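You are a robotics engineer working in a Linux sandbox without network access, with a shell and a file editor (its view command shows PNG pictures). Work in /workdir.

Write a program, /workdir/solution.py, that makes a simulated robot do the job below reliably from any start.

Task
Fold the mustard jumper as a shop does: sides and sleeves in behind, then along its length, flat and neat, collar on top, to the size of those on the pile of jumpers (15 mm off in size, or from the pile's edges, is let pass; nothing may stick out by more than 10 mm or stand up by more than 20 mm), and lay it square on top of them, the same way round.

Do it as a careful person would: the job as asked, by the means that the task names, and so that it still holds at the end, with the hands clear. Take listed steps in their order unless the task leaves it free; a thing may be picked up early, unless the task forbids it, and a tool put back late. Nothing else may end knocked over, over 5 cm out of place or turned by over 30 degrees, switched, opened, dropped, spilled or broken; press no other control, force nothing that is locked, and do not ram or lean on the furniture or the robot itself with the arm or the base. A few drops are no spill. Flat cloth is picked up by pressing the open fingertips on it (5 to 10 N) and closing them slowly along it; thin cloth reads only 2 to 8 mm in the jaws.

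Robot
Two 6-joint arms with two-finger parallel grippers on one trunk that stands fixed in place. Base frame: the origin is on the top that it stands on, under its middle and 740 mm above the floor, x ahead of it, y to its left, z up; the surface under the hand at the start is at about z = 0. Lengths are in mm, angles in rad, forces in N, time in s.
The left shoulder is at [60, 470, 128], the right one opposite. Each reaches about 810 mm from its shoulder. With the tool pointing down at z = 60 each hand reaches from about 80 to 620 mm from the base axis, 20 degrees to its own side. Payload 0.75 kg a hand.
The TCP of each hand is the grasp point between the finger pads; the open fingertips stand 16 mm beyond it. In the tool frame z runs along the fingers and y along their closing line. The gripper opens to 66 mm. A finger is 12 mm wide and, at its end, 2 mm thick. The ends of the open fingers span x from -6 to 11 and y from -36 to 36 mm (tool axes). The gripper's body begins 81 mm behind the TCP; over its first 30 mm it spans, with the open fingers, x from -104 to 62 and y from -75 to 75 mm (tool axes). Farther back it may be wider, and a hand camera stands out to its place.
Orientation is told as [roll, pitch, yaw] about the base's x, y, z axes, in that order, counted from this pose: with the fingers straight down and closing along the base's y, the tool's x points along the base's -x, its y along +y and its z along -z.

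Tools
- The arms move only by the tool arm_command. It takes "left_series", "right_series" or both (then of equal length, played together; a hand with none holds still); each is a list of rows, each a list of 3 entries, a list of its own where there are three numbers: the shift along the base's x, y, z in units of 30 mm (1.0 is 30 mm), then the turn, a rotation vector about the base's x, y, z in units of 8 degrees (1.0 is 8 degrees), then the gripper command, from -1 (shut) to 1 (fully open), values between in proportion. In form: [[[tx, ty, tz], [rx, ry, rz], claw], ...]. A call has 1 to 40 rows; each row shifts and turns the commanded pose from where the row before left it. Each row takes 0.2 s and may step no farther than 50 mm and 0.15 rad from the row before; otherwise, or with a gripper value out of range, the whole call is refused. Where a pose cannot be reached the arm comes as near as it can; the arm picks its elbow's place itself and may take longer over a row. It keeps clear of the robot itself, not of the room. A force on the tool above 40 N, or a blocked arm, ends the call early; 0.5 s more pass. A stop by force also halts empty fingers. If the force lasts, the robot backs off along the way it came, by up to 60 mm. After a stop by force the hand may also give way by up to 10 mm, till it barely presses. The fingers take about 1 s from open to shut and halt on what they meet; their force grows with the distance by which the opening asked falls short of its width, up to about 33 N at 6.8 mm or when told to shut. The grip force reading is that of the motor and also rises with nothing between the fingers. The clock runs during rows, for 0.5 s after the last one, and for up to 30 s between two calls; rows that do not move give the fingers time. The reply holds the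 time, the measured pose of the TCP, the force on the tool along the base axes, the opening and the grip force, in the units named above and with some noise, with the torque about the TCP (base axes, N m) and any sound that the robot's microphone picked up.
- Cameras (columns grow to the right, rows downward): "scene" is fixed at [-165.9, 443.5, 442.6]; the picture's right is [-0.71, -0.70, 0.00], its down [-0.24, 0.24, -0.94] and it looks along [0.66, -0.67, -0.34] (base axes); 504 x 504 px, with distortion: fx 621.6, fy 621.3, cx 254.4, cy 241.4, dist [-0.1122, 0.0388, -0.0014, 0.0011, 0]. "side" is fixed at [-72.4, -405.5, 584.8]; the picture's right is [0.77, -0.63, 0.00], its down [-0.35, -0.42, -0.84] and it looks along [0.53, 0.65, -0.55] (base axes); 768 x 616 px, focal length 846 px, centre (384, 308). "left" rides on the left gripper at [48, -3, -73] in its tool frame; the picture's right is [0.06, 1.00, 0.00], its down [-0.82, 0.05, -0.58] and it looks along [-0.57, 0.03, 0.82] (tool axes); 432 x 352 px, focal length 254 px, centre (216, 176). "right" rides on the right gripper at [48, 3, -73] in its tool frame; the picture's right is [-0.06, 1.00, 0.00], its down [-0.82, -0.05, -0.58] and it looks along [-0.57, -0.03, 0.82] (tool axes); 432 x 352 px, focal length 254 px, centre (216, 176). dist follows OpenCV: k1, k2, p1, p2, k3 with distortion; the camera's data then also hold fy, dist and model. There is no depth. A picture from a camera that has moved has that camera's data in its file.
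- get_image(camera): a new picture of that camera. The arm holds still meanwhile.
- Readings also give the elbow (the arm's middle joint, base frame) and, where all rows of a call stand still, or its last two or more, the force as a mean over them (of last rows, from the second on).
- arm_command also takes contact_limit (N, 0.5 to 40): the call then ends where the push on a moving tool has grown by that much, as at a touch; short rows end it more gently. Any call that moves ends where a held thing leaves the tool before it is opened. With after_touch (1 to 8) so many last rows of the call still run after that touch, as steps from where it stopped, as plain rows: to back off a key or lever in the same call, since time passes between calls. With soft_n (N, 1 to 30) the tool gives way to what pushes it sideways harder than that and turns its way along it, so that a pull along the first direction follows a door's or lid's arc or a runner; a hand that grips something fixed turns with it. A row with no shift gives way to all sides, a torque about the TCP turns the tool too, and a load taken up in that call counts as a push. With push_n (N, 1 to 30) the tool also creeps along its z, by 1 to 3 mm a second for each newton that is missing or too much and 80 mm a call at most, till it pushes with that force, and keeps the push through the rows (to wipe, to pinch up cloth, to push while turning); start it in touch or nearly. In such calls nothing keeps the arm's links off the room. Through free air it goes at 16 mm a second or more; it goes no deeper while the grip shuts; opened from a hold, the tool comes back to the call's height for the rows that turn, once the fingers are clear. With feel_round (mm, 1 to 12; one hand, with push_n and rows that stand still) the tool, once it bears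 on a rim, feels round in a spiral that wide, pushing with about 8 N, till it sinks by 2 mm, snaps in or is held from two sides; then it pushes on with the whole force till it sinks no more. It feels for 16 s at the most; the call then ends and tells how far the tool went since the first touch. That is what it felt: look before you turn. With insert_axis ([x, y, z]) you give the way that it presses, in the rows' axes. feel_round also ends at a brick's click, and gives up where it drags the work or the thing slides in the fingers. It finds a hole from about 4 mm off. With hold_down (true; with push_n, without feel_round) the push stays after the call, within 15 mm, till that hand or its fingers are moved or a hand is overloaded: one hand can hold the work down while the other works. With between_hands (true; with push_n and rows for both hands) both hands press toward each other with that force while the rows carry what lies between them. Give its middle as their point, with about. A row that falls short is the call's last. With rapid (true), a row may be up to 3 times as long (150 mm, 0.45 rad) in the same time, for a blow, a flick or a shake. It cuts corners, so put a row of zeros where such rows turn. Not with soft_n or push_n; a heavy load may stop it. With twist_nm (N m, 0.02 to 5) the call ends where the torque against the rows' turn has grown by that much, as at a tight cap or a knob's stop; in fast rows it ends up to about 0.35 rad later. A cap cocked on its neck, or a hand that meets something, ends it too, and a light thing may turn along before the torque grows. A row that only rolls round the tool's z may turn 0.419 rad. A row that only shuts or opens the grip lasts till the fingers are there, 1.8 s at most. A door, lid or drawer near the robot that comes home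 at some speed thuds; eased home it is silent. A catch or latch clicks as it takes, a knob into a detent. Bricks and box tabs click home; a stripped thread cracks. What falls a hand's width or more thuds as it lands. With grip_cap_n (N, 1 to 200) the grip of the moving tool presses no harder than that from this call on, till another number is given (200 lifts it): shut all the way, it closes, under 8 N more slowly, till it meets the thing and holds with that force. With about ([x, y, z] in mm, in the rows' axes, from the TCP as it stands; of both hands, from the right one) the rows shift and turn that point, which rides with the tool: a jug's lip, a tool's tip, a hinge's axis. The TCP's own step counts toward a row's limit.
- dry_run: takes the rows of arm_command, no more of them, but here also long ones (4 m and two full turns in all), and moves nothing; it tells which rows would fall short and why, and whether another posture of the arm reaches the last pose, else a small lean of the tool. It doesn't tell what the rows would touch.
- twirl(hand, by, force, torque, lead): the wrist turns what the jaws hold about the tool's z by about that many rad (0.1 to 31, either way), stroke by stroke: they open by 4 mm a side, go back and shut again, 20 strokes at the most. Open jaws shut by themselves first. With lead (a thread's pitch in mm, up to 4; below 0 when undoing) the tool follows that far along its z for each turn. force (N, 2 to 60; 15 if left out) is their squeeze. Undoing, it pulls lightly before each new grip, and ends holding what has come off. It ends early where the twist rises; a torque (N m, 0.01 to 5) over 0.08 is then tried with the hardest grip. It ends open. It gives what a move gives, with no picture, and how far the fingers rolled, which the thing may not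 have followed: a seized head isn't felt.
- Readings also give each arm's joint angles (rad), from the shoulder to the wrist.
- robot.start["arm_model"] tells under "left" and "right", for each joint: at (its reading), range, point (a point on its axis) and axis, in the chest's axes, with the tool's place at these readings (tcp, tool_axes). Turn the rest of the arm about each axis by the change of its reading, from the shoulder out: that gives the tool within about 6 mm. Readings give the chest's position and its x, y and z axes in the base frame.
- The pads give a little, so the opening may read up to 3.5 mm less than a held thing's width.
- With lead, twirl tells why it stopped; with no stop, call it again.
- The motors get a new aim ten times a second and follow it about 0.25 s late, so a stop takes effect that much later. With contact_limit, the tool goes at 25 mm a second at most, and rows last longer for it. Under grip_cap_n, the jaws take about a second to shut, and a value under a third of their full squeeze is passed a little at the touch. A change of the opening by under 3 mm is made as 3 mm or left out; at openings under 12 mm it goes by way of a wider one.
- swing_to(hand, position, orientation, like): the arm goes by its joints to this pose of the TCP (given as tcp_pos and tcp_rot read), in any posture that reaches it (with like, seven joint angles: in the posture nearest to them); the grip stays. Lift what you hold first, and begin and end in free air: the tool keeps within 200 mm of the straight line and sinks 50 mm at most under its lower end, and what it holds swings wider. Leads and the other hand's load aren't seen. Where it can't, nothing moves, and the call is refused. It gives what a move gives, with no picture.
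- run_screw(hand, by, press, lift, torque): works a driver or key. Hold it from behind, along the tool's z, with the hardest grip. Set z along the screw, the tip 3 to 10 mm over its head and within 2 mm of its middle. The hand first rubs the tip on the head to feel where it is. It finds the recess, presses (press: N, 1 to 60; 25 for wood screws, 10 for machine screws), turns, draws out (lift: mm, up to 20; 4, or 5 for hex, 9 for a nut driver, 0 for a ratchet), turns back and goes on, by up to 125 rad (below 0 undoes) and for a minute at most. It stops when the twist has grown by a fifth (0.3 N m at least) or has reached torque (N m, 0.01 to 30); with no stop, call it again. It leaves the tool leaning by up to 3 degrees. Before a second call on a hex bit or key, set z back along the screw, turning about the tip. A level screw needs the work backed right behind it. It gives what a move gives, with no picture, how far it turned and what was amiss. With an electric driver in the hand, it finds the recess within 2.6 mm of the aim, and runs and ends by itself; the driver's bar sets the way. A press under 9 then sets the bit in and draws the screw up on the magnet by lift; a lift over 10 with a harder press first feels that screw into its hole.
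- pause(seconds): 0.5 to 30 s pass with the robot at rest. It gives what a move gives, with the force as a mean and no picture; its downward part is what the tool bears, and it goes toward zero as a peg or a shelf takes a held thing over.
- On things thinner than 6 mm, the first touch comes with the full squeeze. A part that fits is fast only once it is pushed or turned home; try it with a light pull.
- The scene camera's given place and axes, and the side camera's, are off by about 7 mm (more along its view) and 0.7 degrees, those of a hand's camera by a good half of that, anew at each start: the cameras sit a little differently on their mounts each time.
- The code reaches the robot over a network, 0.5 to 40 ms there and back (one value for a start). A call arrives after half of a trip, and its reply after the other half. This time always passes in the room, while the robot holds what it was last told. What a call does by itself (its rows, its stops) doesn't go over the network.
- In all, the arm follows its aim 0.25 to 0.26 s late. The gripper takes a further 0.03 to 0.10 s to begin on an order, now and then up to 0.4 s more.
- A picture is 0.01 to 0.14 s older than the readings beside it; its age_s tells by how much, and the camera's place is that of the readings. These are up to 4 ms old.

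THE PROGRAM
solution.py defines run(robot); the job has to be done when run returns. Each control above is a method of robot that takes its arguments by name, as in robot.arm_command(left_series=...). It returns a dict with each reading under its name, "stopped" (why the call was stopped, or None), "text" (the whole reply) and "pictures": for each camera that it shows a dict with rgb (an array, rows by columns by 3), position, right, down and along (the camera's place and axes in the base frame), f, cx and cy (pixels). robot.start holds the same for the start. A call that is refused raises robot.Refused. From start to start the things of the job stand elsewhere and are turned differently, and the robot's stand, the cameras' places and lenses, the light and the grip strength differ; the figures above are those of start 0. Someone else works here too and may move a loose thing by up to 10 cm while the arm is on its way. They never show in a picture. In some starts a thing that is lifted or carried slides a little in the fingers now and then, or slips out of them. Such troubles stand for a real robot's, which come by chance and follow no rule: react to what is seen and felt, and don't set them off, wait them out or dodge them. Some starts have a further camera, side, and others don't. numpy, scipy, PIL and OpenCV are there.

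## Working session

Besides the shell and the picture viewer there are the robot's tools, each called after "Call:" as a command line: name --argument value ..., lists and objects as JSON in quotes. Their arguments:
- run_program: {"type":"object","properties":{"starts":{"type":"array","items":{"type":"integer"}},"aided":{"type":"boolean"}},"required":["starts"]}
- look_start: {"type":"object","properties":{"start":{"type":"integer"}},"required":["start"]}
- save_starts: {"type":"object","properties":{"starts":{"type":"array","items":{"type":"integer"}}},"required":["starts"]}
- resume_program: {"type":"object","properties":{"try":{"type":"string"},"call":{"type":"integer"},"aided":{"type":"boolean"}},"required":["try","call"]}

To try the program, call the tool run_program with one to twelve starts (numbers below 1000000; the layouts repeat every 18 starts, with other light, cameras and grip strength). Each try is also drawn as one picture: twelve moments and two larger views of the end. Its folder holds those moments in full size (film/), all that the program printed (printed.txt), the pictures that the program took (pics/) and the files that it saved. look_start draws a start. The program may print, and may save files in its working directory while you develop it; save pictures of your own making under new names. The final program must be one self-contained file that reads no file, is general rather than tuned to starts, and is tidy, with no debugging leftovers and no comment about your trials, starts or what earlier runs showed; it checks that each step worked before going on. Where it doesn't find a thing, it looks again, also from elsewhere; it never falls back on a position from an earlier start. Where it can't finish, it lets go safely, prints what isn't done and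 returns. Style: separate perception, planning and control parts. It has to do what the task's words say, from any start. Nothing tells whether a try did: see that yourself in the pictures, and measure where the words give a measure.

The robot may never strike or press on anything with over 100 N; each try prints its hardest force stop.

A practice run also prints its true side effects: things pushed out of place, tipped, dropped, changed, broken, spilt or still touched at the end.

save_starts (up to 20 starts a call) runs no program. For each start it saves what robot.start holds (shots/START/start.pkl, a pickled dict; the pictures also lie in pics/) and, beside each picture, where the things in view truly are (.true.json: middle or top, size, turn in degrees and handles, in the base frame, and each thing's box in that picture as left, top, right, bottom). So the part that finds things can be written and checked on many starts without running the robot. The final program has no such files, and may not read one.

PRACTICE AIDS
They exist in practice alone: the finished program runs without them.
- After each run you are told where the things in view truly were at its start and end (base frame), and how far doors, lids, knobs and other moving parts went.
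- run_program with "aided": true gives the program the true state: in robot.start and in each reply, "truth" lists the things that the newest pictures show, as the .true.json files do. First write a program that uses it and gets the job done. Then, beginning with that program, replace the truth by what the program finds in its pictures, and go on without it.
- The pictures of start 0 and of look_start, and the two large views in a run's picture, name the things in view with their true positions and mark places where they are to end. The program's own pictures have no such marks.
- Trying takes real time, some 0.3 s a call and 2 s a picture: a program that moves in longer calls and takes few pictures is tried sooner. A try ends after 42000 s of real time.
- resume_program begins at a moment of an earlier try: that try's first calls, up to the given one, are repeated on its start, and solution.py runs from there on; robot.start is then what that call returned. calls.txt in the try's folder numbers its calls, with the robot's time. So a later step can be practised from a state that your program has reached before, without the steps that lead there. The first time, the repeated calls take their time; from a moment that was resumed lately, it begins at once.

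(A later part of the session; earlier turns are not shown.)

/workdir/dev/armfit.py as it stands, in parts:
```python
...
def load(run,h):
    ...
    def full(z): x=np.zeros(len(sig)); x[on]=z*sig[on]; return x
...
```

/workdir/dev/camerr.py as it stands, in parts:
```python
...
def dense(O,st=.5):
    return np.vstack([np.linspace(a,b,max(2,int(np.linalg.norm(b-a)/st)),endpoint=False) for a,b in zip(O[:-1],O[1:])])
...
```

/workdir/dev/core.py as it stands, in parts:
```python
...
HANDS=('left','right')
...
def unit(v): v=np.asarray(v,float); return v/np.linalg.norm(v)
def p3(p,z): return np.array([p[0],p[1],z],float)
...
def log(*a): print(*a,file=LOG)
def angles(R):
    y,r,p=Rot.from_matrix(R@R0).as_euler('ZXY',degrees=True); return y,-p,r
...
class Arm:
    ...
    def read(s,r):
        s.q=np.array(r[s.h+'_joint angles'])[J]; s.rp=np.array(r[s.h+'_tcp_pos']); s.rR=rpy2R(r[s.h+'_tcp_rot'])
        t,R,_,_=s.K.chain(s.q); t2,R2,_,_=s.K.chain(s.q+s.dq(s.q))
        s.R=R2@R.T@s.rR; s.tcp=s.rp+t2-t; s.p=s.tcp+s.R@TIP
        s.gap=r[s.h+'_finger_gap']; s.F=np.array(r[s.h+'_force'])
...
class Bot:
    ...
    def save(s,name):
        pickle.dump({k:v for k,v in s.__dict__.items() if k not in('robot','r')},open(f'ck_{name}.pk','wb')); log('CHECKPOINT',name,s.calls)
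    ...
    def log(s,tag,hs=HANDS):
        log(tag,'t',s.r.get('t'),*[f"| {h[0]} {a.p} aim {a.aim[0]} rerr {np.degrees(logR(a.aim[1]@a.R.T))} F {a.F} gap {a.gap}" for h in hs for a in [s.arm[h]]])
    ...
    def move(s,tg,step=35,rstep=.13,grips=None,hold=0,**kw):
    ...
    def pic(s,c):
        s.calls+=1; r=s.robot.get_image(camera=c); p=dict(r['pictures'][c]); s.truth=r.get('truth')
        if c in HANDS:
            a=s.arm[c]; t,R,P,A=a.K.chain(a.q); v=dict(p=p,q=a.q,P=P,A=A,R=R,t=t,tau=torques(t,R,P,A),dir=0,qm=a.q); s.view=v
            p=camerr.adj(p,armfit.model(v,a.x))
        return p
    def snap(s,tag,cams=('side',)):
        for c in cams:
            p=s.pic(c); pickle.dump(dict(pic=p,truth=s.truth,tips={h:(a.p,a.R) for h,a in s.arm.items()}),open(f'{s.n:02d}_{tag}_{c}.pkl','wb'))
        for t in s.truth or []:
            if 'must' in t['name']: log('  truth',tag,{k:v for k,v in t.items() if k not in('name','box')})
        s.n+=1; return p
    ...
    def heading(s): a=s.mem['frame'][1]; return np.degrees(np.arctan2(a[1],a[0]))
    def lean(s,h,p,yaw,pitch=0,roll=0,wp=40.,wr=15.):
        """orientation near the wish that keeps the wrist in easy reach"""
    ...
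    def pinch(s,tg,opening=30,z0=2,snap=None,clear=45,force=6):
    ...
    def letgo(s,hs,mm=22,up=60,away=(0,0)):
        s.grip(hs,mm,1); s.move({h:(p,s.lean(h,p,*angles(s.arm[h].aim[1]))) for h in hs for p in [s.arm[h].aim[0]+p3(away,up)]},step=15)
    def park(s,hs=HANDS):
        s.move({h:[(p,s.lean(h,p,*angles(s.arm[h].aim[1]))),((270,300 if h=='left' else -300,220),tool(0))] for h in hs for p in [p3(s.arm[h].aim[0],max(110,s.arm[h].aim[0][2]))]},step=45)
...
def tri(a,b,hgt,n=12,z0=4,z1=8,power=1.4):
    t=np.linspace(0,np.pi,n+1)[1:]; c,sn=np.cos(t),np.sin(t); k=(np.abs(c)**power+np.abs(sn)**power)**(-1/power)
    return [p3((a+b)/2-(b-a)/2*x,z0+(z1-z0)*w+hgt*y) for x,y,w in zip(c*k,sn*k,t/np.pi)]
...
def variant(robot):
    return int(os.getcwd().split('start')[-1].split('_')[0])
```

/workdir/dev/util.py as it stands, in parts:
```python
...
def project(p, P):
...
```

```bash
cd /workdir; cat dev/kin.py dev/util.py dev/outline.py dev/camerr.py dev/armfit.py dev/sheet.py; cat shots/0/pics/*scene*.true.json | head -c 3000
```

```text
import numpy as np
from scipy.spatial.transform import Rotation as Rot
def rv(v):
    v=np.asarray(v,float); a=np.linalg.norm(v)
    if a<1e-12: return np.eye(3)
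    x,y,z=v/a; K=np.array([[0,-z,y],[z,0,-x],[-y,x,0]])
    return np.eye(3)+np.sin(a)*K+(1-np.cos(a))*K@K
J=[0,1,3,4,5,6]
class Kin:
    def __init__(s,start,h):
        m=start['arm_model'][h]; c=np.array(start['chest position'])
        s.at=np.array(m['at'])[J]; s.rng=np.array(m['range'])[J]; s.pt=np.array(m['point'])[J]+c
        s.ax=np.array(m['axis'])[J]; s.ax/=np.linalg.norm(s.ax,axis=1)[:,None]
        s.tcp=np.array(m['tcp'])+c; s.R=Rot.from_matrix(np.array(m['tool_axes']).T).as_matrix()
    def chain(s,q):
        R=np.eye(3); t=np.zeros(3); P=[];A=[]
        for a,p,d in zip(s.ax,s.pt,q-s.at):
            P.append(R@p+t); A.append(R@a)
            Q=rv(a*d); t=R@(p-Q@p)+t; R=R@Q
        return R@s.tcp+t,R@s.R,np.array(P),np.array(A)
    def ik(s,p,R,q=None,it=60):
        q=(s.at if q is None else q).copy()
        for _ in range(it):
            t,Q,P,A=s.chain(q)
            e=np.r_[p-t,200*Rot.from_matrix(R@Q.T).as_rotvec()]
            if np.linalg.norm(e)<.2: break
            Jm=np.vstack([np.cross(A,t-P).T,200*A.T])
            d=np.linalg.solve(Jm.T@Jm+100*np.eye(6),Jm.T@e)
            q=np.clip(q+d*min(1,.3/np.abs(d).max()),s.rng[:,0],s.rng[:,1])
        return q,np.linalg.norm(e)
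import numpy as np, cv2, json, pickle
def project(p, P):
    P=np.asarray(P,float)
    d=P-np.asarray(p['position'])
    z=d@np.asarray(p['along']); 
    z=np.where(z>1,z,np.nan)
    x=(d@np.asarray(p['right']))/z; y=(d@np.asarray(p['down']))/z
    if p.get('dist') is not None:
        k1,k2,p1,p2,k3=p['dist']; r2=x*x+y*y
        g=1+k1*r2+k2*r2**2+k3*r2**3
        x,y=x*g+2*p1*x*y+p2*(r2+2*x*x), y*g+p1*(r2+2*y*y)+2*p2*x*y
    return np.stack([p['cx']+p['f']*x, p['cy']+p.get('fy',p['f'])*y],-1)
def rect(p,z=2,x0=-50,x1=700,y0=-600,y1=750,s=1.0,grid=True):
    xs=np.arange(x1,x0,-1/s); ys=np.arange(y1,y0,-1/s)
    X,Y=np.meshgrid(xs,ys,indexing='ij')
    uv=np.nan_to_num(project(p,np.stack([X,Y,np.full_like(X,z)],-1)),nan=-10).astype(np.float32)
    im=cv2.remap(p['rgb'],uv[...,0]-.5,uv[...,1]-.5,cv2.INTER_LINEAR)
    if grid:
        for x in range(int(np.ceil(x0/50)*50),int(x1),50):
            r=min(int((x1-x)*s),im.shape[0]-1); im[r,::4]=(0,0,255); cv2.putText(im,str(x),(2,r-2),0,.4,(255,0,0),1)
        for y in range(int(np.ceil(y0/50)*50),int(y1),50):
            c=int((y1-y)*s)
            if c<im.shape[1]: im[::4,c]=(0,0,255); cv2.putText(im,str(y),(c+1,12),0,.4,(255,0,0),1)
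    return im
def loadpic(path):
    p=json.load(open(path.replace('.png','.json'))); p['rgb']=cv2.imread(path)[:,:,::-1].copy(); return p
def save(n,im): cv2.imwrite(n,im[:,:,::-1])
from util import *
from scipy.optimize import least_squares
def mask(rgb):
    h=cv2.cvtColor(rgb,cv2.COLOR_RGB2HSV)
    return ((h[...,0]>12)&(h[...,0]<34)&(h[...,1]>120)&(h[...,2]>60)).astype(np.uint8)
def back(p,uv,z=2):
    x=(uv[:,0]-p['cx'])/p['f']; y=(uv[:,1]-p['cy'])/p['f']
    d=x[:,None]*np.array(p['right'])+y[:,None]*np.array(p['down'])+np.array(p['along'])
    return np.array(p['position'])+d*((z-p['position'][2])/d[:,2])[:,None]
if __name__=='__main__':
    d=pickle.load(open('../shots/15/start.pkl','rb')); p=d['pictures']['side']
    m=mask(cv2.resize(p['rgb'],None,fx=3,fy=3,interpolation=cv2.INTER_CUBIC))
    c=max(cv2.findContours(m,0,1)[0],key=cv2.contourArea)[:,0]
    P=back(p,(c+.5)/3)[:,:2]
    neck=np.array([137,-60.]); a=np.arctan2(16,706.5)
    R=np.array([[np.cos(a),np.sin(a)],[-np.sin(a),np.cos(a)]])
    Q=(P-neck)@R.T
    print(cv2.approxPolyDP(Q.astype(np.float32),1.8,True)[:,0].round(1).tolist())
from outline import *
from scipy.spatial.transform import Rotation as Rot
from scipy.spatial import cKDTree
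import glob
H=np.array([(1,0),(-1,22),(-12,49),(2,64),(36,150),(50,177),(70,208),(85,231),(120,267),(155,302),(200,343),(247,384),(284,353),(266,319),(158,155),(168,153),(243,153),(330,136),(367,133),(367,0)],float)
O=np.vstack([H,(H*[1,-1])[::-1][1:]])
def dense(O,st=.5):
    return np.vstack([np.linspace(a,b,max(2,int(np.linalg.norm(b-a)/st)),endpoint=False) for a,b in zip(O[:-1],O[1:])])
def world(t):
    n=np.array(t['neck'][:2]); c=np.array(t['own_corners'])[:,:2]; v=c[0]-c[1]; v/=np.linalg.norm(v); u=np.array([v[1],-v[0]])
    D=dense(O); return n+D[:,:1]*u+D[:,1:]*v
def edge(p):
    big=cv2.resize(p['rgb'],None,fx=2,fy=2,interpolation=cv2.INTER_CUBIC)
    m=mask(big); dark=cv2.dilate((big.max(2)<75).astype(np.uint8),np.ones((13,13)))
    dark[:5]=dark[-5:]=1; dark[:,:5]=dark[:,-5:]=1
    c=np.vstack([c[:,0] for c in cv2.findContours(m,0,1)[0] if cv2.contourArea(c)>3000])
    c=c[dark[c[:,1],c[:,0]]==0]
    return (c[::3]+.5)/2
def adj(p,x):
    R=Rot.from_rotvec(x[3:]).as_matrix(); q=dict(p)
    q['position']=np.array(p['position'])+x[:3]
    for k in('right','down','along'): q[k]=R@np.array(p[k])
    return q
def fit(p,W):
    T=cKDTree(W); uv=edge(p)
    x=np.zeros(6)
    for sc in (20,5,1):
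        x=least_squares(lambda x:np.r_[T.query(back(adj(p,x),uv)[:,:2])[0]/2,x[:3]/15,x[3:]/.1],x,loss='soft_l1',f_scale=sc,x_scale=[1,1,1,.003,.003,.003],diff_step=None).x
    return x,np.median(T.query(back(adj(p,x),uv)[:,:2])[0])
if __name__=='__main__':
  for s in range(18):
    d=pickle.load(open(f'../shots/{s}/start.pkl','rb'))
    t=[t for f in glob.glob(f'../shots/{s}/pics/*.true.json') for t in json.load(open(f))['things'] if 'must' in t['name']][0]
    W=world(t)
    for h in('left','right'):
        p=d['pictures'][h]; x,e=fit(p,W)
        tip=np.array(d[h+'_tcp_pos'])-p['position']
        print(s,h,x[:3].round(1),np.degrees(x[3:]).round(1),round(e,2),'tcp err',(x[:3]+np.cross(x[3:],tip)).round(1))
from camerr import *
from kin import *
from lib0 import rpy2R
import sys
from scipy.ndimage import distance_transform_edt, map_coordinates
np.set_printoptions(linewidth=200,suppress=True,precision=2)
def sdf(W):
    m=np.zeros((2000,2400),np.uint8); P=((W-[-100,-600])*2)[:,::-1]
    cv2.fillPoly(m,[np.round(P*16).astype(np.int32)],1,shift=4)
    D=(distance_transform_edt(1-m)-distance_transform_edt(m))/2
    D=cv2.GaussianBlur(D,(0,0),1.5)
    return lambda X: map_coordinates(D,((X-[-100,-600])*2).T,order=1,mode='nearest')
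def load(run,h):
    st=pickle.load(open(run+'/start.pkl','rb')); K=Kin(st,h); V=[]; qp=K.at
    for f in sorted(glob.glob(f'{run}/*_cal_{h}.pkl')):
        d=pickle.load(open(f,'rb')); p=d['pic']; r=d['r']; q=np.array(r[h+'_joint angles'])[J]
        t,R,P,A=K.chain(q)
        tau=np.zeros(6); ms=[(P[1]+P[2])/2,(P[2]+P[4])/2,t-R[:,2]*110+R[:,0]*10]; 
        for j in range(6):
            for k,(c,m) in enumerate(zip(ms,(.8,.8,.9))):
                if j<=(1,3,5)[k]: tau[j]+=A[j]@np.cross((c-P[j])/1000,[0,0,-9.8*m])
        try: uv=edge(p)
        except Exception: qp=q; continue
        if len(uv)>30: V.append(dict(p=p,uv=uv[::2],q=q,P=P,A=A,R=R,t=t,tau=tau,dir=np.sign(q-qp),dq=q-qp,fk=np.array(r[h+'_tcp_pos'])-t))
        qp=q
    tr=[t for t in st['truth'] if 'must' in t['name']][0]
    return V,sdf(world(tr))
def corr(v,dq,mount):
    c=v['p']['position']; w=dq@v['A']; d=dq@np.cross(v['A'],c-v['P'])
    return np.r_[d+v['R']@mount[:3],w+v['R']@mount[3:]]
def res(v,x,S):
    q=adj(v['p'],x); X=back(q,v['uv']); return S(X[:,:2])*250/np.linalg.norm(X-q['position'],axis=1)
def model(v,x):
    dq=x[:6]+x[12:18]*v['tau']+x[18:24]*v['dir']+x[27:33]*np.tanh(v['tau']/.03)+x[33:39]*(v['q']-v['qm'])
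    c=corr(v,dq,x[6:12]); c[:3]+=x[24:27]; return c
def solve(V,S,sig):
    qm=np.mean([v['q'] for v in V],0)
    for v in V: v['qm']=qm
    on=sig>0; z=np.zeros(on.sum())
    def full(z): x=np.zeros(len(sig)); x[on]=z*sig[on]; return x
    for sc in(8,1):
        z=least_squares(lambda z:np.concatenate([res(v,model(v,full(z)),S) for v in V]+[z]),z,loss='soft_l1',f_scale=sc,max_nfev=15).x
    x=full(z); return x,np.array([np.sqrt(np.mean(np.minimum(res(v,model(v,x),S)**2,100))) for v in V])
if __name__=='__main__':
  for run in sorted(glob.glob('../runs/005*'))[:3]:
    for h in('left','right'):
        V,S=load(run,h); print(run,h,len(V),'fk diff',np.abs([v['fk'] for v in V]).max(0))
        base=np.r_[[.04]*6,[4]*3,[.01]*3,np.zeros(27)]
        for name,idx in(('off',[]),('sag',[13,14,16]),('sag+dir',[13,14,16,*range(18,24)]),('all',list(range(12,39)))):
            sig=base.copy(); sig[idx]=.02
            if name=='all': sig[24:27]=3
            x,e=solve(V,S,sig); print(' ',name,'rms',e.mean().round(2),e.max().round(2),'off',np.degrees(x[:6]),'mount',x[6:9],np.degrees(x[9:12]))
            if name=='all': print('     sag',np.degrees(x[12:18]),'dir',np.degrees(x[18:24]),'base',x[24:27],'gsign',np.degrees(x[27:33]),'gain',np.degrees(x[33:]))
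import sys,glob,pickle,cv2,numpy as np,os
from util import rect
runs=sorted(sum([glob.glob(f'/workdir/runs/{r}*') for r in sys.argv[1].split(',')],[]))
pat=sys.argv[2] if len(sys.argv)>2 else '*'
cols=int(sys.argv[3]) if len(sys.argv)>3 else 3
TW=int(sys.argv[4]) if len(sys.argv)>4 else 1600
W=TW//cols; H=int(W*.8); ims=[]
for run in runs:
  for f in sorted(sum([glob.glob(f'{run}/{p}.pkl') for p in pat.split(',')],[])):
    d=pickle.load(open(f,'rb')); p=d['pic']; im=p['rgb']
    if ('side' in f or 'scene' in f) and not os.environ.get('FULL'):
        h=cv2.cvtColor(im,cv2.COLOR_RGB2HSV); m=((h[...,0]>14)&(h[...,0]<32)&(h[...,1]>140)&(h[...,2]>70)).astype(np.uint8)
        n,l,st,_=cv2.connectedComponentsWithStats(m); k=[i for i in range(1,n) if st[i,4]>.1*st[1:,4].max()]
        if k:
            x,y,w,hh=cv2.boundingRect(np.isin(l,k).astype(np.uint8)); im=im[max(0,y-40):y+hh+20,max(0,x-30):x+w+30]
    if '_top' in f and os.environ.get('RECT'):
        x0,x1,y0,y1=map(float,os.environ['RECT'].split(',')); im=rect(p,z=float(os.environ.get('Z',5)),x0=x0,x1=x1,y0=y0,y1=y1,s=min(W/(y1-y0),H/(x1-x0)))
    k=min(W/im.shape[1],H/im.shape[0]); im=cv2.resize(im,None,fx=k,fy=k,interpolation=cv2.INTER_AREA if k<1 else cv2.INTER_CUBIC)
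    c=np.zeros((H,W,3),np.uint8); c[:im.shape[0],:im.shape[1]]=im[:H,:W]
    cv2.putText(c,run.split('start')[-1]+' '+os.path.basename(f)[:-4],(4,H-6),0,.5,(255,0,255),1); ims.append(c)
while len(ims)%cols: ims.append(np.zeros((H,W,3),np.uint8))
cv2.imwrite('/tmp/s.png',np.vstack([np.hstack(ims[i:i+cols]) for i in range(0,len(ims),cols)])[:,:,::-1])
{"time_s": 0.0, "things": [{"name": "mustard jumper", "centre": [367.0, 0.0, 2.0], "corners": [[468.0, 354.0, 2.0], [282.0, 247.0, 1.0], [282.0, -247.0, 1.0], [468.0, -354.0, 2.0]], "top_z": 10.0, "own_corners": [[468.0, 353.0, 6.0], [468.0, -353.0, 6.0], [225.0, -164.0, 1.0], [225.0, 164.0, 1.0]], "lies_open": 1.0, "neck": [184.0, 0.0, 2.0], "box": [-15, 279, 364, 510]}]}
```

View /workdir/start0/pics/000_side.png

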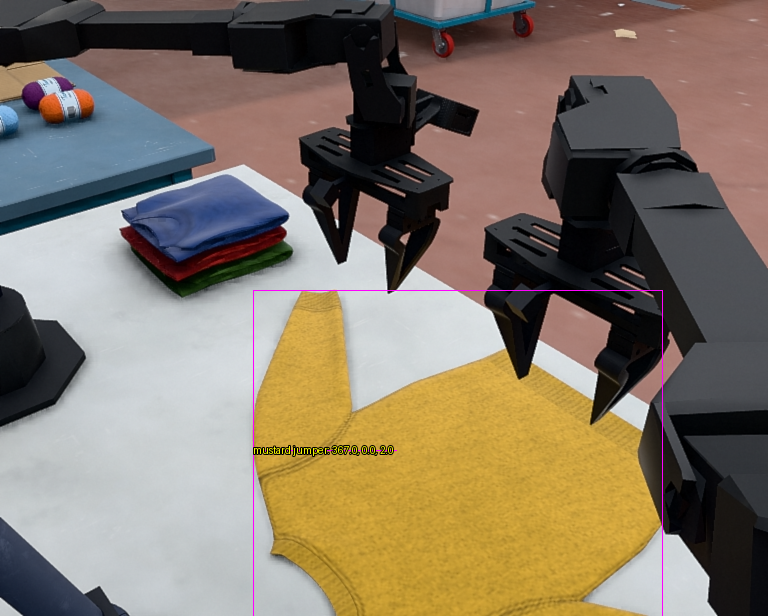

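```bash
cd /workdir/dev; ls ../runs/008_start45 | head -50; FULL=1 python sheet.py 008_start45,008_start9 '*top_right*,07_end*' 3 1300; tail -3 ../runs/008_start45/calls.txt | cut -c1-200
```

```text
00_mid_side.pkl
01_laid_side.pkl
02_top_left.pkl
03_top_left.pkl
04_end_side.pkl
05_mid_side.pkl
06_laid_side.pkl
07_top_right.pkl
08_top_right.pkl
09_end_side.pkl
calls.txt
ck_sleeves.pk
film
film.png
log.txt
pics
printed.txt
solution.py
64 74.8 s get_image
65 74.9 s get_image
66 78.3 s arm_command
```

View /tmp/s.png

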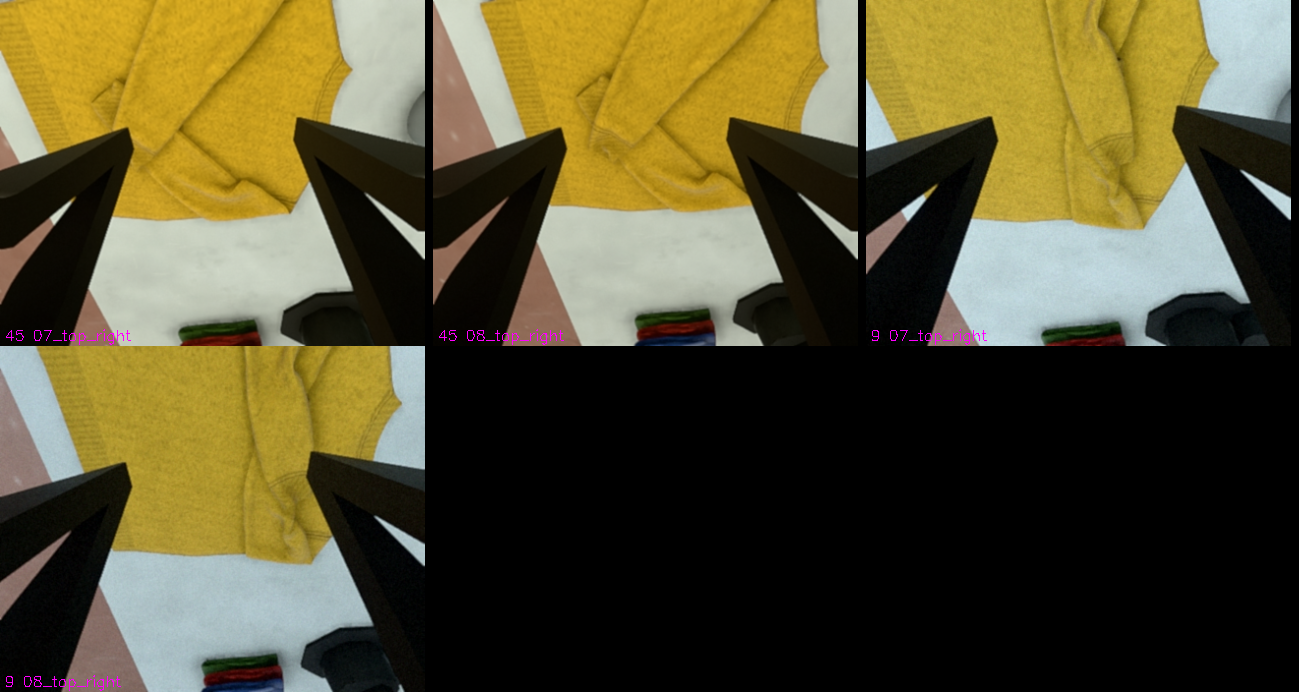

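```bash
cd /workdir/dev; cat > look.py <<'EOF'
from core import *
from util import project
from scipy.spatial import cKDTree
from scipy.ndimage import map_coordinates
X0,X1,Y0,Y1=0,700,-560,760
GX,GY=np.meshgrid(np.arange(X0,X1,1.),np.arange(Y0,Y1,1.),indexing='ij')
def classes(rgb):
    big=cv2.resize(rgb,None,fx=2,fy=2,interpolation=cv2.INTER_CUBIC); h=cv2.cvtColor(big,cv2.COLOR_RGB2HSV)
    m=((h[...,0]>12)&(h[...,0]<34)&(h[...,1]>120)&(h[...,2]>60)).astype(np.uint8)
    dark=cv2.morphologyEx((big.max(2)<85).astype(np.uint8),cv2.MORPH_OPEN,np.ones((7,7)))
    dark=cv2.dilate(dark,np.ones((15,15))); dark[:4]=dark[-4:]=1; dark[:,:4]=dark[:,-4:]=1
    return np.where(dark,0,np.where(m,2,1)).astype(np.uint8)
def hull(pics,z=4):
    yes=np.zeros(GX.shape,bool); no=yes.copy(); col=np.zeros(GX.shape+(3,),np.uint8); best=np.full(GX.shape,1e9)
    for p in pics:
        uv=np.nan_to_num(project(p,np.stack([GX,GY,np.full_like(GX,z)],-1)),nan=-10).astype(np.float32)
        c=cv2.remap(classes(p['rgb']),uv[...,0]*2-.5,uv[...,1]*2-.5,cv2.INTER_NEAREST); yes|=c==2; no|=c==1
        d=np.hypot(GX-p['position'][0],GY-p['position'][1]); k=(c>0)&(d<best); best[k]=d[k]
        col[k]=cv2.remap(p['rgb'],uv[...,0]-.5,uv[...,1]-.5,cv2.INTER_CUBIC)[k]
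    m=cv2.morphologyEx((yes&~no).astype(np.uint8),cv2.MORPH_CLOSE,np.ones((5,5)))
    c=max(cv2.findContours(m,0,1)[0],key=cv2.contourArea)[:,0]
    seen=cv2.dilate(no.astype(np.uint8),np.ones((5,5)))[c[:,1],c[:,0]]>0
    return c[:,::-1]+[X0,Y0],seen,col
def survey(b,tag,u=180,v=0,half=150,z=330,hs=HANDS,zh=4):
    H=b.heading(); tg={}
    for h in hs:
        sg=1 if h=='left' else -1; p=b.W(u,v+sg*half,z); a=b.arm[h].aim; p0=p3(a[0],max(a[0][2],110))
        tg[h]=[(p0,b.lean(h,p0,*angles(a[1]))),(p,b.lean(h,p,H-sg*90,0))]
    b.move(tg,grips={h:1 for h in hs},step=48,rstep=.145,hold=1)
    pics=[b.pic(h) for h in hs]; C,seen,col=hull(pics,zh)
    pickle.dump(dict(pics=pics,C=C,seen=seen,truth=b.truth),open(f'{b.n:02d}_{tag}_map.pkl','wb')); b.n+=1
    for t in b.truth or []:
        if 'must' in t['name']: log('  truth',tag,{k:v for k,v in t.items() if k not in('name','box')})
    return C.astype(float),seen
def local(b,C):
    n,a,c=b.mem['frame']; return (C-n)@np.stack([a,c],1)
def refit(b,C,keep):
    T=camerr.dense(camerr.O,2); T=T[keep(T[:,0],np.abs(T[:,1]))]; L=local(b,C); K=cKDTree(L)
    def tr(x): c,s=np.cos(x[2]),np.sin(x[2]); return T@np.array([[c,s],[-s,c]])+x[:2]
    x=np.zeros(3)
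    for sc in(10,2): x=least_squares(lambda x:K.query(tr(x))[0],x,loss='soft_l1',f_scale=sc,x_scale=[1,1,.005],diff_step=None).x
    n,a,c=b.mem['frame']; a2=a*np.cos(x[2])+c*np.sin(x[2])
    b.mem['frame']=(n+a*x[0]+c*x[1],a2,np.array([-a2[1],a2[0]])); log('refit',x[:2],np.degrees(x[2]).round(1),np.median(K.query(tr(x))[0]).round(1))
def edges(L,us):
    return np.array([[L[k,1].max(),L[k,1].min()] if k.any() else [np.nan]*2 for u in us for k in [np.abs(L[:,0]-u)<4]]).T
def ends(L,vs):
    return np.array([[L[k,0].min(),L[k,0].max()] if k.any() else [np.nan]*2 for v in vs for k in [np.abs(L[:,1]-v)<4]]).T
EOF
python - <<'EOF'
import re
s=open('/workdir/dev/sheet.py').read()
s=s.replace("d=pickle.load(open(f,'rb')); p=d['pic']; im=p['rgb']","""d=pickle.load(open(f,'rb'))
    if 'pics' in d:
        os.chdir('/tmp'); import look
        C,seen,im=look.hull(d['pics'],float(os.environ.get('Z',4))); Cs=C-[look.X0,look.Y0]
        im[Cs[::4,0],Cs[::4,1]]=np.where(seen[::4,None],[0,0,255],[255,0,0]); im[::50,::5]=0; im[::5,10::50]=0
        lo=np.maximum(Cs.min(0)-25,0); hi=Cs.max(0)+25; im=im[lo[0]:hi[0],lo[1]:hi[1]][::-1,::-1].copy()
    else: p=d['pic']; im=p['rgb']""")
open('/workdir/dev/sheet.py','w').write(s)
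EOF
cat > /workdir/solution.py <<'EOF'
import sys; sys.path.insert(0,'/workdir/dev')
from look import *
def body(u,v): return ((u<30)&(v<135))|((u>250)&(v<150))
def side(b,sg,crease=90,loss=8,hk=.75):
    same,other=('left','right') if sg>0 else ('right','left')
    C,seen=survey(b,'before'); refit(b,C[seen],body); L=local(b,C)*[1,sg]; H=b.heading()
    log('edges',edges(L,range(30,370,30)))
    corner=L[np.argmax(L@unit([-1,1]))]; A=corner-unit([-1,1])*11
    B=np.array([325,edges(L,[325])[0,0]-9]); log('grips',A,B)
    pts={other:A,same:B}; yaw={other:H+sg*45,same:H}
    W=lambda p:b.W(p[0],sg*p[1])
    b.move({h:[(p3(W(p),150),b.lean(h,p3(W(p),150),yaw[h]))] for h,p in pts.items()},step=48)
    b.pinch({h:(W(p),b.lean(h,W(p),yaw[h])) for h,p in pts.items()},30,snap=('side',))
    n=10; ways={}
    for h,p in pts.items():
        q=np.array([p[0],2*crease-p[1]+loss]); P=tri(W(p),W(q),(p[1]-crease)*hk,n,power=1.6,z1=14)
        ways[h]=[(x,b.lean(h,x,yaw[h])) for x in P]
    b.move({h:w[:n//2] for h,w in ways.items()},step=20); b.snap('mid'); b.move({h:w[n//2:] for h,w in ways.items()},step=20); b.log('laid'); b.snap('laid')
    b.letgo(list(pts)); b.snap('end'); b.park()
def length(b,hk=.85):
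    C,seen=survey(b,'strip',half=110); L=local(b,C); H=b.heading()
    E=edges(L,range(30,370,30)); log('edges',E); log('ends',ends(L,range(-75,76,25)))
    ways={}; tg={}; pts={}
    for h,sg in zip(HANDS,(1,-1)):
        v=E[0 if sg>0 else 1,0]-sg*18; e=ends(L,[v])[:,0]; pts[h]=(np.array([e[0]+10,v]),e[1])
        p=b.W(*pts[h][0]); tg[h]=(p,b.lean(h,p,H-sg*90,28,wp=5))
    b.pinch(tg,34,snap=('side',)); n=16
    for h,sg in zip(HANDS,(1,-1)):
        (u,v),hem=pts[h]; P=tri(b.W(u,v),b.W(hem-32,v),(hem-u)/2*hk-10,n,power=1.5,z1=22)
        ways[h]=[(x,b.lean(h,x,H-sg*90,28,wp=10)) for x in P]
    b.move({h:w[:n//2] for h,w in ways.items()},step=25); b.snap('mid'); b.move({h:w[n//2:] for h,w in ways.items()},step=25); b.log('laid'); b.snap('laid')
    b.letgo(HANDS); b.snap('end'); C,seen=survey(b,'packet',u=270,half=110,zh=10); L=local(b,C)
    log('edges',edges(L,range(180,380,20))); log('ends',ends(L,range(-75,76,25)))
def run(robot):
    log(os.getcwd()); st=variant(robot); T=time.time()
    b=Bot(robot,f'/workdir/runs/008_start{st}/ck_sleeves.pk')
    side(b,1); side(b,-1); b.save('sides'); length(b); b.save('packet')
    log('real',time.time()-T)
EOF
cd /tmp && python -c "
import sys; sys.path.insert(0,'/workdir'); import solution"; grep CHECK /workdir/runs/008_*/log.txt
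```

```text
/workdir/runs/008_start27/log.txt:CHECKPOINT sleeves 67
/workdir/runs/008_start45/log.txt:CHECKPOINT sleeves 66
/workdir/runs/008_start63/log.txt:CHECKPOINT sleeves 65
/workdir/runs/008_start9/log.txt:CHECKPOINT sleeves 65
```

```bash
cd /workdir; sed -i 's/keep(T\[:,0\],np.abs(T\[:,1\]))/keep(T[:,0],T[:,1])/' dev/look.py
python - <<'EOF'
s=open('/workdir/solution.py').read()
s=s.replace("def body(u,v): return ((u<30)&(v<135))|((u>250)&(v<150))\n","")
s=s.replace("refit(b,C[seen],body)","refit(b,C[seen],lambda u,v:(((u<30)&(abs(v)<135))|((u>250)&(abs(v)<150)))&((v<75)|(sg>0)))")
open('/workdir/solution.py','w').write(s)
EOF
```

```text
(no output)
```

Call:
resume_program --try "008_start45" --call 66 --aided true

```text
start 45: the program ran to its end; ended at 157 s after 72 calls; force stops 3, the hardest at 53 N; side effects: none; picture: runs/009_start45/film.png
truly, at the start (base frame, mm): mustard jumper middle [317.0, 0.0, 2.0], its own corners (two of the hem, then the upper outer ends) [[418.0, 353.0, 6.0], [418.0, -353.0, 6.0], [175.0, -164.0, 1.0], [175.0, 164.0, 1.0]], the middle of its top edge [134.0, 0.0, 2.0], 100% lying open
truly, at the end (base frame, mm): mustard jumper middle [370.0, -4.0, 14.0], its own corners (two of the hem, then the upper outer ends) [[415.0, -39.0, 8.0], [421.0, 27.0, 10.0], [447.0, -75.0, 10.0], [249.0, -1.0, 5.0]], the middle of its top edge [399.0, -44.0, 32.0], 29% lying open
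```

Call:
resume_program --try "008_start9" --call 65 --aided true

```text
start 9: the program ran to its end; ended at 160 s after 73 calls; force stops 0; side effects: none; picture: runs/010_start9/film.png
truly, at the start (base frame, mm): mustard jumper middle [317.0, 0.0, 2.0], its own corners (two of the hem, then the upper outer ends) [[418.0, 353.0, 6.0], [418.0, -353.0, 6.0], [175.0, -164.0, 1.0], [175.0, 164.0, 1.0]], the middle of its top edge [134.0, 0.0, 2.0], 100% lying open; folded blue jumper middle [299.0, 556.0, 64.0], turned 97.0 degrees; folded red jumper middle [295.0, 545.0, 38.0], turned 98.0 degrees; folded green jumper middle [302.0, 543.0, 13.0], turned 95.0 degrees
truly, at the end (base frame, mm): mustard jumper middle [362.0, 11.0, 17.0], its own corners (two of the hem, then the upper outer ends) [[360.0, -29.0, 25.0], [331.0, 52.0, 28.0], [435.0, 14.0, 8.0], [371.0, 62.0, 48.0]], the middle of its top edge [361.0, 10.0, 36.0], 23% lying open
```

```bash
cd /workdir; ls runs | tail -3; cat runs/009*/log.txt | cut -c1-330
```

```text
008_start9
009_start45
010_start9
/workdir/runs/009_start45
  truth before {'centre': [326.0, -2.0, 5.0], 'corners': [[501.0, 133.0, 2.0], [177.0, 138.0, 9.0], [187.0, -157.0, 9.0], [500.0, -133.0, 4.0]], 'top_z': 24.0, 'own_corners': [[422.0, -38.0, 11.0], [420.0, 32.0, 10.0], [194.0, -156.0, 18.0], [188.0, 129.0, 17.0]], 'lies_open': 0.7, 'neck': [145.0, -5.0, 2.0]}
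refit [ 2.6 -2. ] 0.4 4.1
edges [[ 121.8  143.5  146.3  150.1  151.9  149.7  150.5  150.3  145.   138.8  132.6  130.4]
 [-120.2 -154.5 -156.7 -157.9 -156.1 -152.3 -150.6 -149.8 -144.  -138.2 -132.5 -130.7]]
grips [ 47.2 127.9] [325.  124.6]
over t 88.8 | r [184.1 126.1  14. ] aim [182.8 126.3  18. ] rerr [0.2 0.  0.1] F [0.3 3.5 1.2] gap 30.0 | l [460.3 125.3  19.4] aim [460.6 125.   18. ] rerr [ 0.  -0.2  0.1] F [ 0.4 -0.3  1.7] gap 30.0
pressed t 92.3 | r [185.2 130.    2.6] aim [182.8 126.3  -7. ] rerr [-1.1  0.3  0.1] F [-0.3  1.7 12.1] gap 30.2 | l [463.2 123.2  -0.1] aim [460.6 125.  -10.4] rerr [ 0.7  0.5 -0. ] F [-0.1 -1.  12.8] gap 29.6
  truth pressed {'centre': [326.0, -2.0, 5.0], 'corners': [[501.0, 133.0, 2.0], [179.0, 138.0, 11.0], [187.0, -156.0, 9.0], [500.0, -133.0, 4.0]], 'top_z': 23.0, 'own_corners': [[422.0, -38.0, 11.0], [420.0, 32.0, 10.0], [193.0, -156.0, 18.0], [192.0, 126.0, 13.0]], 'lies_open': 0.7, 'neck': [145.0, -4.0, 2.0]}
shut t 94.8 | r [190.4 129.4   2.6] aim [182.8 126.3  -7. ] rerr [-1.2  0.7  0.4] F [ 1.8  3.6 11.6] gap 2.5 | l [463.6 119.5  -0.1] aim [460.6 125.  -10.4] rerr [ 1.3  0.9 -0.1] F [ 1.1 -3.2 12.9] gap 3.9
  truth shut {'centre': [324.0, 4.0, 5.0], 'corners': [[494.0, 131.0, 10.0], [194.0, 138.0, 18.0], [179.0, -147.0, 11.0], [504.0, -127.0, 4.0]], 'top_z': 22.0, 'own_corners': [[422.0, -33.0, 11.0], [421.0, 35.0, 11.0], [186.0, -146.0, 19.0], [193.0, 133.0, 14.0]], 'lies_open': 0.7, 'neck': [140.0, 5.0, 2.0]}
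  truth mid {'centre': [323.0, -1.0, 8.0], 'corners': [[493.0, 108.0, 41.0], [140.0, 64.0, 4.0], [181.0, -147.0, 10.0], [505.0, -123.0, 5.0]], 'top_z': 44.0, 'own_corners': [[423.0, -30.0, 11.0], [420.0, 37.0, 10.0], [187.0, -147.0, 18.0], [190.0, 95.0, 24.0]], 'lies_open': 0.63, 'neck': [139.0, 2.0, 2.0]}
laid t 98.1 | l [460.9  66.9  12.8] aim [461.1  63.8  14. ] rerr [-0.2 -0.5 -0.2] F [-2.7  2.5  0.4] gap 3.6 | r [185.3  59.    4.9] aim [183.3  58.4  14. ] rerr [0.6 0.  0.4] F [2.  7.7 3.4] gap 2.5
  truth laid {'centre': [322.0, -8.0, 7.0], 'corners': [[497.0, 91.0, 10.0], [125.0, 36.0, 4.0], [181.0, -148.0, 9.0], [505.0, -123.0, 5.0]], 'top_z': 34.0, 'own_corners': [[422.0, -30.0, 11.0], [418.0, 37.0, 10.0], [187.0, -147.0, 18.0], [190.0, 65.0, 13.0]], 'lies_open': 0.57, 'neck': [138.0, -2.0, 2.0]}
  truth end {'centre': [322.0, -7.0, 7.0], 'corners': [[496.0, 93.0, 10.0], [129.0, 30.0, 5.0], [181.0, -148.0, 9.0], [505.0, -122.0, 5.0]], 'top_z': 33.0, 'own_corners': [[422.0, -30.0, 11.0], [417.0, 37.0, 10.0], [187.0, -147.0, 18.0], [185.0, 78.0, 18.0]], 'lies_open': 0.59, 'neck': [140.0, 0.0, 2.0]}
  truth before {'centre': [322.0, -7.0, 7.0], 'corners': [[496.0, 93.0, 10.0], [129.0, 30.0, 5.0], [181.0, -148.0, 9.0], [505.0, -122.0, 5.0]], 'top_z': 33.0, 'own_corners': [[422.0, -30.0, 11.0], [417.0, 37.0, 10.0], [187.0, -147.0, 18.0], [185.0, 78.0, 18.0]], 'lies_open': 0.59, 'neck': [140.0, 0.0, 2.0]}
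refit [-1.9 -0.9] 2.4 2.7
edges [[136.9 149.1 152.9 153.4 154.8 151.  151.5 152.  146.6 143.  136.5 135.8]
 [-53.3 -84.9 -89.5 -95.1 -98.5 -94.3 -93.6 -90.4 -82.9 -82.2 -79.9 -78.5]]
grips [ 44.1 135.3] [325.  129.2]
over t 114.5 | l [ 186.2 -135.    18.4] aim [ 185.4 -135.8   18. ] rerr [-0.5 -0.   0.1] F [-1.1  1.4  1.7] gap 29.7 | r [ 464.8 -116.6   21.1] aim [ 465.6 -116.    18. ] rerr [-0.4 -0.   0.1] F [-2.4 -1.3 -0.2] gap 29.8
pressed t 117.9 | l [ 186.8 -139.8    5.3] aim [ 185.4 -135.8   -7. ] rerr [0.9 0.5 0.1] F [-1.6 -2.1 14.6] gap 30.0 | r [ 467.  -115.     2.7] aim [ 465.6 -116.   -10.7] rerr [-1.1  0.5 -0. ] F [ 1.3  0.9 15.8] gap 29.1
  truth pressed {'centre': [323.0, -7.0, 7.0], 'corners': [[496.0, 93.0, 9.0], [129.0, 31.0, 5.0], [183.0, -150.0, 10.0], [506.0, -120.0, 6.0]], 'top_z': 33.0, 'own_corners': [[422.0, -30.0, 11.0], [417.0, 37.0, 10.0], [190.0, -148.0, 18.0], [185.0, 78.0, 18.0]], 'lies_open': 0.59, 'neck': [139.0, -1.0, 2.0]}
shut t 119.9 | l [ 189.7 -139.2    5. ] aim [ 185.4 -135.8   -7. ] rerr [ 1.1  0.7 -0.3] F [-0.1 -4.2 14.5] gap 2.4 | r [ 466.7 -110.9    3.1] aim [ 465.6 -116.   -10.7] rerr [-1.9  0.8 -0.1] F [ 4.9  5.7 14.6] gap 2.4
  truth shut {'centre': [323.0, -12.0, 7.0], 'corners': [[497.0, 85.0, 9.0], [128.0, 34.0, 2.0], [193.0, -153.0, 17.0], [495.0, -126.0, 9.0]], 'top_z': 33.0, 'own_corners': [[422.0, -38.0, 11.0], [418.0, 30.0, 11.0], [193.0, -153.0, 17.0], [186.0, 82.0, 18.0]], 'lies_open': 0.58, 'neck': [138.0, -8.0, 2.0]}
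  truth mid {'centre': [321.0, -6.0, 11.0], 'corners': [[498.0, 82.0, 9.0], [174.0, 82.0, 11.0], [124.0, -55.0, 2.0], [493.0, -101.0, 42.0]], 'top_z': 49.0, 'own_corners': [[420.0, -39.0, 11.0], [418.0, 29.0, 11.0], [188.0, -106.0, 23.0], [187.0, 82.0, 18.0]], 'lies_open': 0.49, 'neck': [138.0, -5.0, 2.0]}
laid t 123.2 | l [181.  -54.    7.1] aim [181.3 -53.4  14. ] rerr [-0.5 -0.2 -0.4] F [ 1.6 -7.6  4.8] gap 2.4 | r [459.5 -50.3  15.7] aim [462.2 -45.6  14. ] rerr [ 0.  -0.6  0.1] F [-3.9 -5.   0.2] gap 2.3
  truth laid {'centre': [320.0, 2.0, 10.0], 'corners': [[181.0, 88.0, 14.0], [127.0, -45.0, 4.0], [498.0, -82.0, 10.0], [498.0, 81.0, 9.0]], 'top_z': 34.0, 'own_corners': [[418.0, -39.0, 11.0], [417.0, 28.0, 11.0], [185.0, -69.0, 14.0], [187.0, 82.0, 18.0]], 'lies_open': 0.43, 'neck': [138.0, 2.0, 2.0]}
  truth end {'centre': [319.0, 2.0, 10.0], 'corners': [[181.0, 89.0, 14.0], [130.0, -29.0, 2.0], [493.0, -84.0, 11.0], [497.0, 79.0, 9.0]], 'top_z': 36.0, 'own_corners': [[415.0, -40.0, 11.0], [416.0, 27.0, 11.0], [181.0, -59.0, 26.0], [187.0, 83.0, 18.0]], 'lies_open': 0.42, 'neck': [142.0, 2.0, 11.0]}
CHECKPOINT sides 114
  truth strip {'centre': [319.0, 2.0, 10.0], 'corners': [[181.0, 89.0, 14.0], [130.0, -29.0, 2.0], [493.0, -84.0, 11.0], [497.0, 79.0, 9.0]], 'top_z': 36.0, 'own_corners': [[416.0, -40.0, 11.0], [416.0, 27.0, 11.0], [181.0, -59.0, 26.0], [187.0, 83.0, 18.0]], 'lies_open': 0.42, 'neck': [142.0, 2.0, 11.0]}
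edges [[  57.3   97.    97.4  100.3  102.7  100.3   91.9   89.3   75.9   71.4   67.9   64.4]
 [ -43.8  -84.1  -89.8  -97.3 -101.4  -95.3  -97.7  -99.2 -101.7 -101.9 -101.6  -55.7]]
ends [[ 38.6  35.1  -2.    4.2  -0.3   9.6  36. ]
 [355.2 356.5 358.7 359.9 361.1 365.4 303.2]]
STOP stopped in row 9 (left hand): the force on the tool passed its limit at 53 N (the readings are from after the stop) (hand on the other arm); the commanded pose is now the measured one
   TEXT stops so far: 1, the hardest at 53 N
RESYNC t 135.8 | l [159.2  50.8  90.1] aim [139.8  36.7  47. ] rerr [-2.8 -0.1 -1.4] F [-0.3  8.8 -3. ] gap 34.0 | r [167.4 -48.1  91.6] aim [143.9 -28.3  47. ] rerr [ 3.5  0.9 -0.5] F [ 0.  -8.5 -1.5] gap 34.0
STOP stopped in row 5 (left hand): the force on the tool passed its limit at 46 N (the readings are from after the stop) (hand on the other arm); the commanded pose is now the measured one
   TEXT stops so far: 2, the hardest at 53 N
RESYNC t 137.6 | l [149.   45.9  32.8] aim [139.8  36.7  18. ] rerr [-0.3  0.4 -0.3] F [ 0.3  1.5 -2. ] gap 34.0 | r [156.2 -37.3  33.9] aim [143.9 -28.3  18. ] rerr [0.1 1.  0.1] F [-1.  -2.  -2.2] gap 34.0
over t 137.6 | l [149.   45.9  32.8] aim [149.   45.9  32.8] rerr [0. 0. 0.] F [ 0.3  1.5 -2. ] gap 34.0 | r [156.2 -37.3  33.9] aim [156.2 -37.3  33.9] rerr [0. 0. 0.] F [-1.  -2.  -2.2] gap 34.0
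   TEXT stops so far: 2, the hardest at 53 N
   TEXT stops so far: 2, the hardest at 53 N
   TEXT stops so far: 2, the hardest at 53 N
   TEXT stops so far: 2, the hardest at 53 N
   TEXT stops so far: 2, the hardest at 53 N
pressed t 142.3 | l [152.3  39.7   7.8] aim [149.   45.9  -9.6] rerr [ 2.2  0.5 -0.2] F [0.  5.3 6.2] gap 33.9 | r [161.  -31.8  10.1] aim [156.2 -37.3  -6.4] rerr [-1.8  0.8  0.1] F [ 0.7 -3.4  3.3] gap 34.0
  truth pressed {'centre': [319.0, 2.0, 10.0], 'corners': [[179.0, 88.0, 12.0], [131.0, -30.0, 2.0], [493.0, -84.0, 11.0], [497.0, 79.0, 9.0]], 'top_z': 36.0, 'own_corners': [[415.0, -40.0, 11.0], [416.0, 27.0, 11.0], [179.0, -62.0, 19.0], [186.0, 84.0, 18.0]], 'lies_open': 0.42, 'neck': [142.0, 3.0, 11.0]}
   TEXT stops so far: 2, the hardest at 53 N
   TEXT stops so far: 2, the hardest at 53 N
shut t 144.9 | l [152.6  39.7   7.2] aim [149.   45.9  -9.6] rerr [ 2.2  0.5 -0.3] F [-0.1  3.3  8.3] gap 0.0 | r [161.  -31.5   9.5] aim [156.2 -37.3  -6.4] rerr [-2.   0.7  0.1] F [ 1.1 -2.4  3.2] gap 2.0
  truth shut {'centre': [316.0, 3.0, 10.0], 'corners': [[169.0, 85.0, 6.0], [138.0, -44.0, 8.0], [491.0, -84.0, 11.0], [495.0, 79.0, 9.0]], 'top_z': 36.0, 'own_corners': [[413.0, -40.0, 11.0], [414.0, 28.0, 11.0], [174.0, -63.0, 15.0], [182.0, 86.0, 17.0]], 'lies_open': 0.42, 'neck': [137.0, -1.0, 10.0]}
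STOP stopped in row 5 (left hand): the force on the tool passed its limit at 40 N (the readings are from after the stop) (hand on the other arm); the commanded pose is now the measured one
   TEXT stops so far: 3, the hardest at 53 N
RESYNC t 146.5 | l [159.   49.7  35.2] aim [302.   44.7 154.6] rerr [-1.6 -0.3 -0.7] F [1.  2.8 1.6] gap 0.0 | r [168.  -38.3  36.2] aim [303.1 -20.4 152. ] rerr [ 0.8  0.7 -0.1] F [ 0.  -2.9  1.3] gap 1.9
  truth mid {'centre': [316.0, 2.0, 10.0], 'corners': [[170.0, 87.0, 5.0], [142.0, -47.0, 37.0], [491.0, -84.0, 11.0], [495.0, 79.0, 9.0]], 'top_z': 40.0, 'own_corners': [[413.0, -40.0, 10.0], [414.0, 28.0, 11.0], [176.0, -71.0, 23.0], [182.0, 88.0, 17.0]], 'lies_open': 0.43, 'neck': [137.0, -6.0, 7.0]}
   TEXT stops so far: 3, the hardest at 53 N
laid t 151.8 | l [460.4  61.9  10.9] aim [464.2  52.7  22. ] rerr [-1.4 -0.7  0.5] F [-6.3 11.7  0.1] gap 0.0 | r [465.3 -24.4  17.5] aim [462.2 -12.6  22. ] rerr [ 0.7 -0.5  1.4] F [ -2.3 -12.3   2.6] gap 1.9
  truth laid {'centre': [372.0, -4.0, 14.0], 'corners': [[296.0, 101.0, 8.0], [251.0, -2.0, 4.0], [494.0, -83.0, 10.0], [495.0, 80.0, 8.0]], 'top_z': 54.0, 'own_corners': [[417.0, -39.0, 6.0], [421.0, 27.0, 10.0], [447.0, -73.0, 9.0], [251.0, -2.0, 4.0]], 'lies_open': 0.28, 'neck': [403.0, -43.0, 30.0]}
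   TEXT stops so far: 3, the hardest at 53 N
   TEXT stops so far: 3, the hardest at 53 N
  truth end {'centre': [370.0, -4.0, 14.0], 'corners': [[295.0, 102.0, 7.0], [249.0, -1.0, 5.0], [494.0, -84.0, 9.0], [496.0, 81.0, 7.0]], 'top_z': 53.0, 'own_corners': [[415.0, -39.0, 8.0], [421.0, 27.0, 10.0], [447.0, -75.0, 10.0], [249.0, -1.0, 5.0]], 'lies_open': 0.29, 'neck': [399.0, -44.0, 32.0]}
   TEXT stops so far: 3, the hardest at 53 N
  truth packet {'centre': [370.0, -4.0, 14.0], 'corners': [[295.0, 102.0, 7.0], [249.0, -1.0, 5.0], [494.0, -84.0, 9.0], [496.0, 81.0, 7.0]], 'top_z': 53.0, 'own_corners': [[415.0, -39.0, 8.0], [421.0, 27.0, 10.0], [447.0, -75.0, 10.0], [249.0, -1.0, 5.0]], 'lies_open': 0.29, 'neck': [399.0, -44.0, 32.0]}
edges [[ 109.3  102.4   97.4   90.4   84.4   78.4   73.4   70.4   68.5   66.5]
 [ -72.2 -115.3 -140.3 -138.3 -134.9 -125.  -112.8  -98.   -96.8  -95.7]]
ends [[184.  178.2 151.4 113.6 155.9 120.7 135. ]
 [357.  357.4 358.7 359.9 357.1 359.4 310.2]]
CHECKPOINT packet 138
real 455.79694533348083
```

```bash
cd /workdir/dev; ls ../runs/009_start45 | tr '\n' ' '; python sheet.py 009,010 '*map,15_end*,21_end*' 6 1800
```

```text
10_before_map.pkl 11_pressed_side.pkl 12_shut_side.pkl 13_mid_side.pkl 14_laid_side.pkl 15_end_side.pkl 16_before_map.pkl 17_pressed_side.pkl 18_shut_side.pkl 19_mid_side.pkl 20_laid_side.pkl 21_end_side.pkl 22_strip_map.pkl 23_pressed_side.pkl 24_shut_side.pkl 25_mid_side.pkl 26_laid_side.pkl 27_end_side.pkl 28_packet_map.pkl calls.txt ck_packet.pk ck_sides.pk film film.png log.txt pics printed.txt solution.py 
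```

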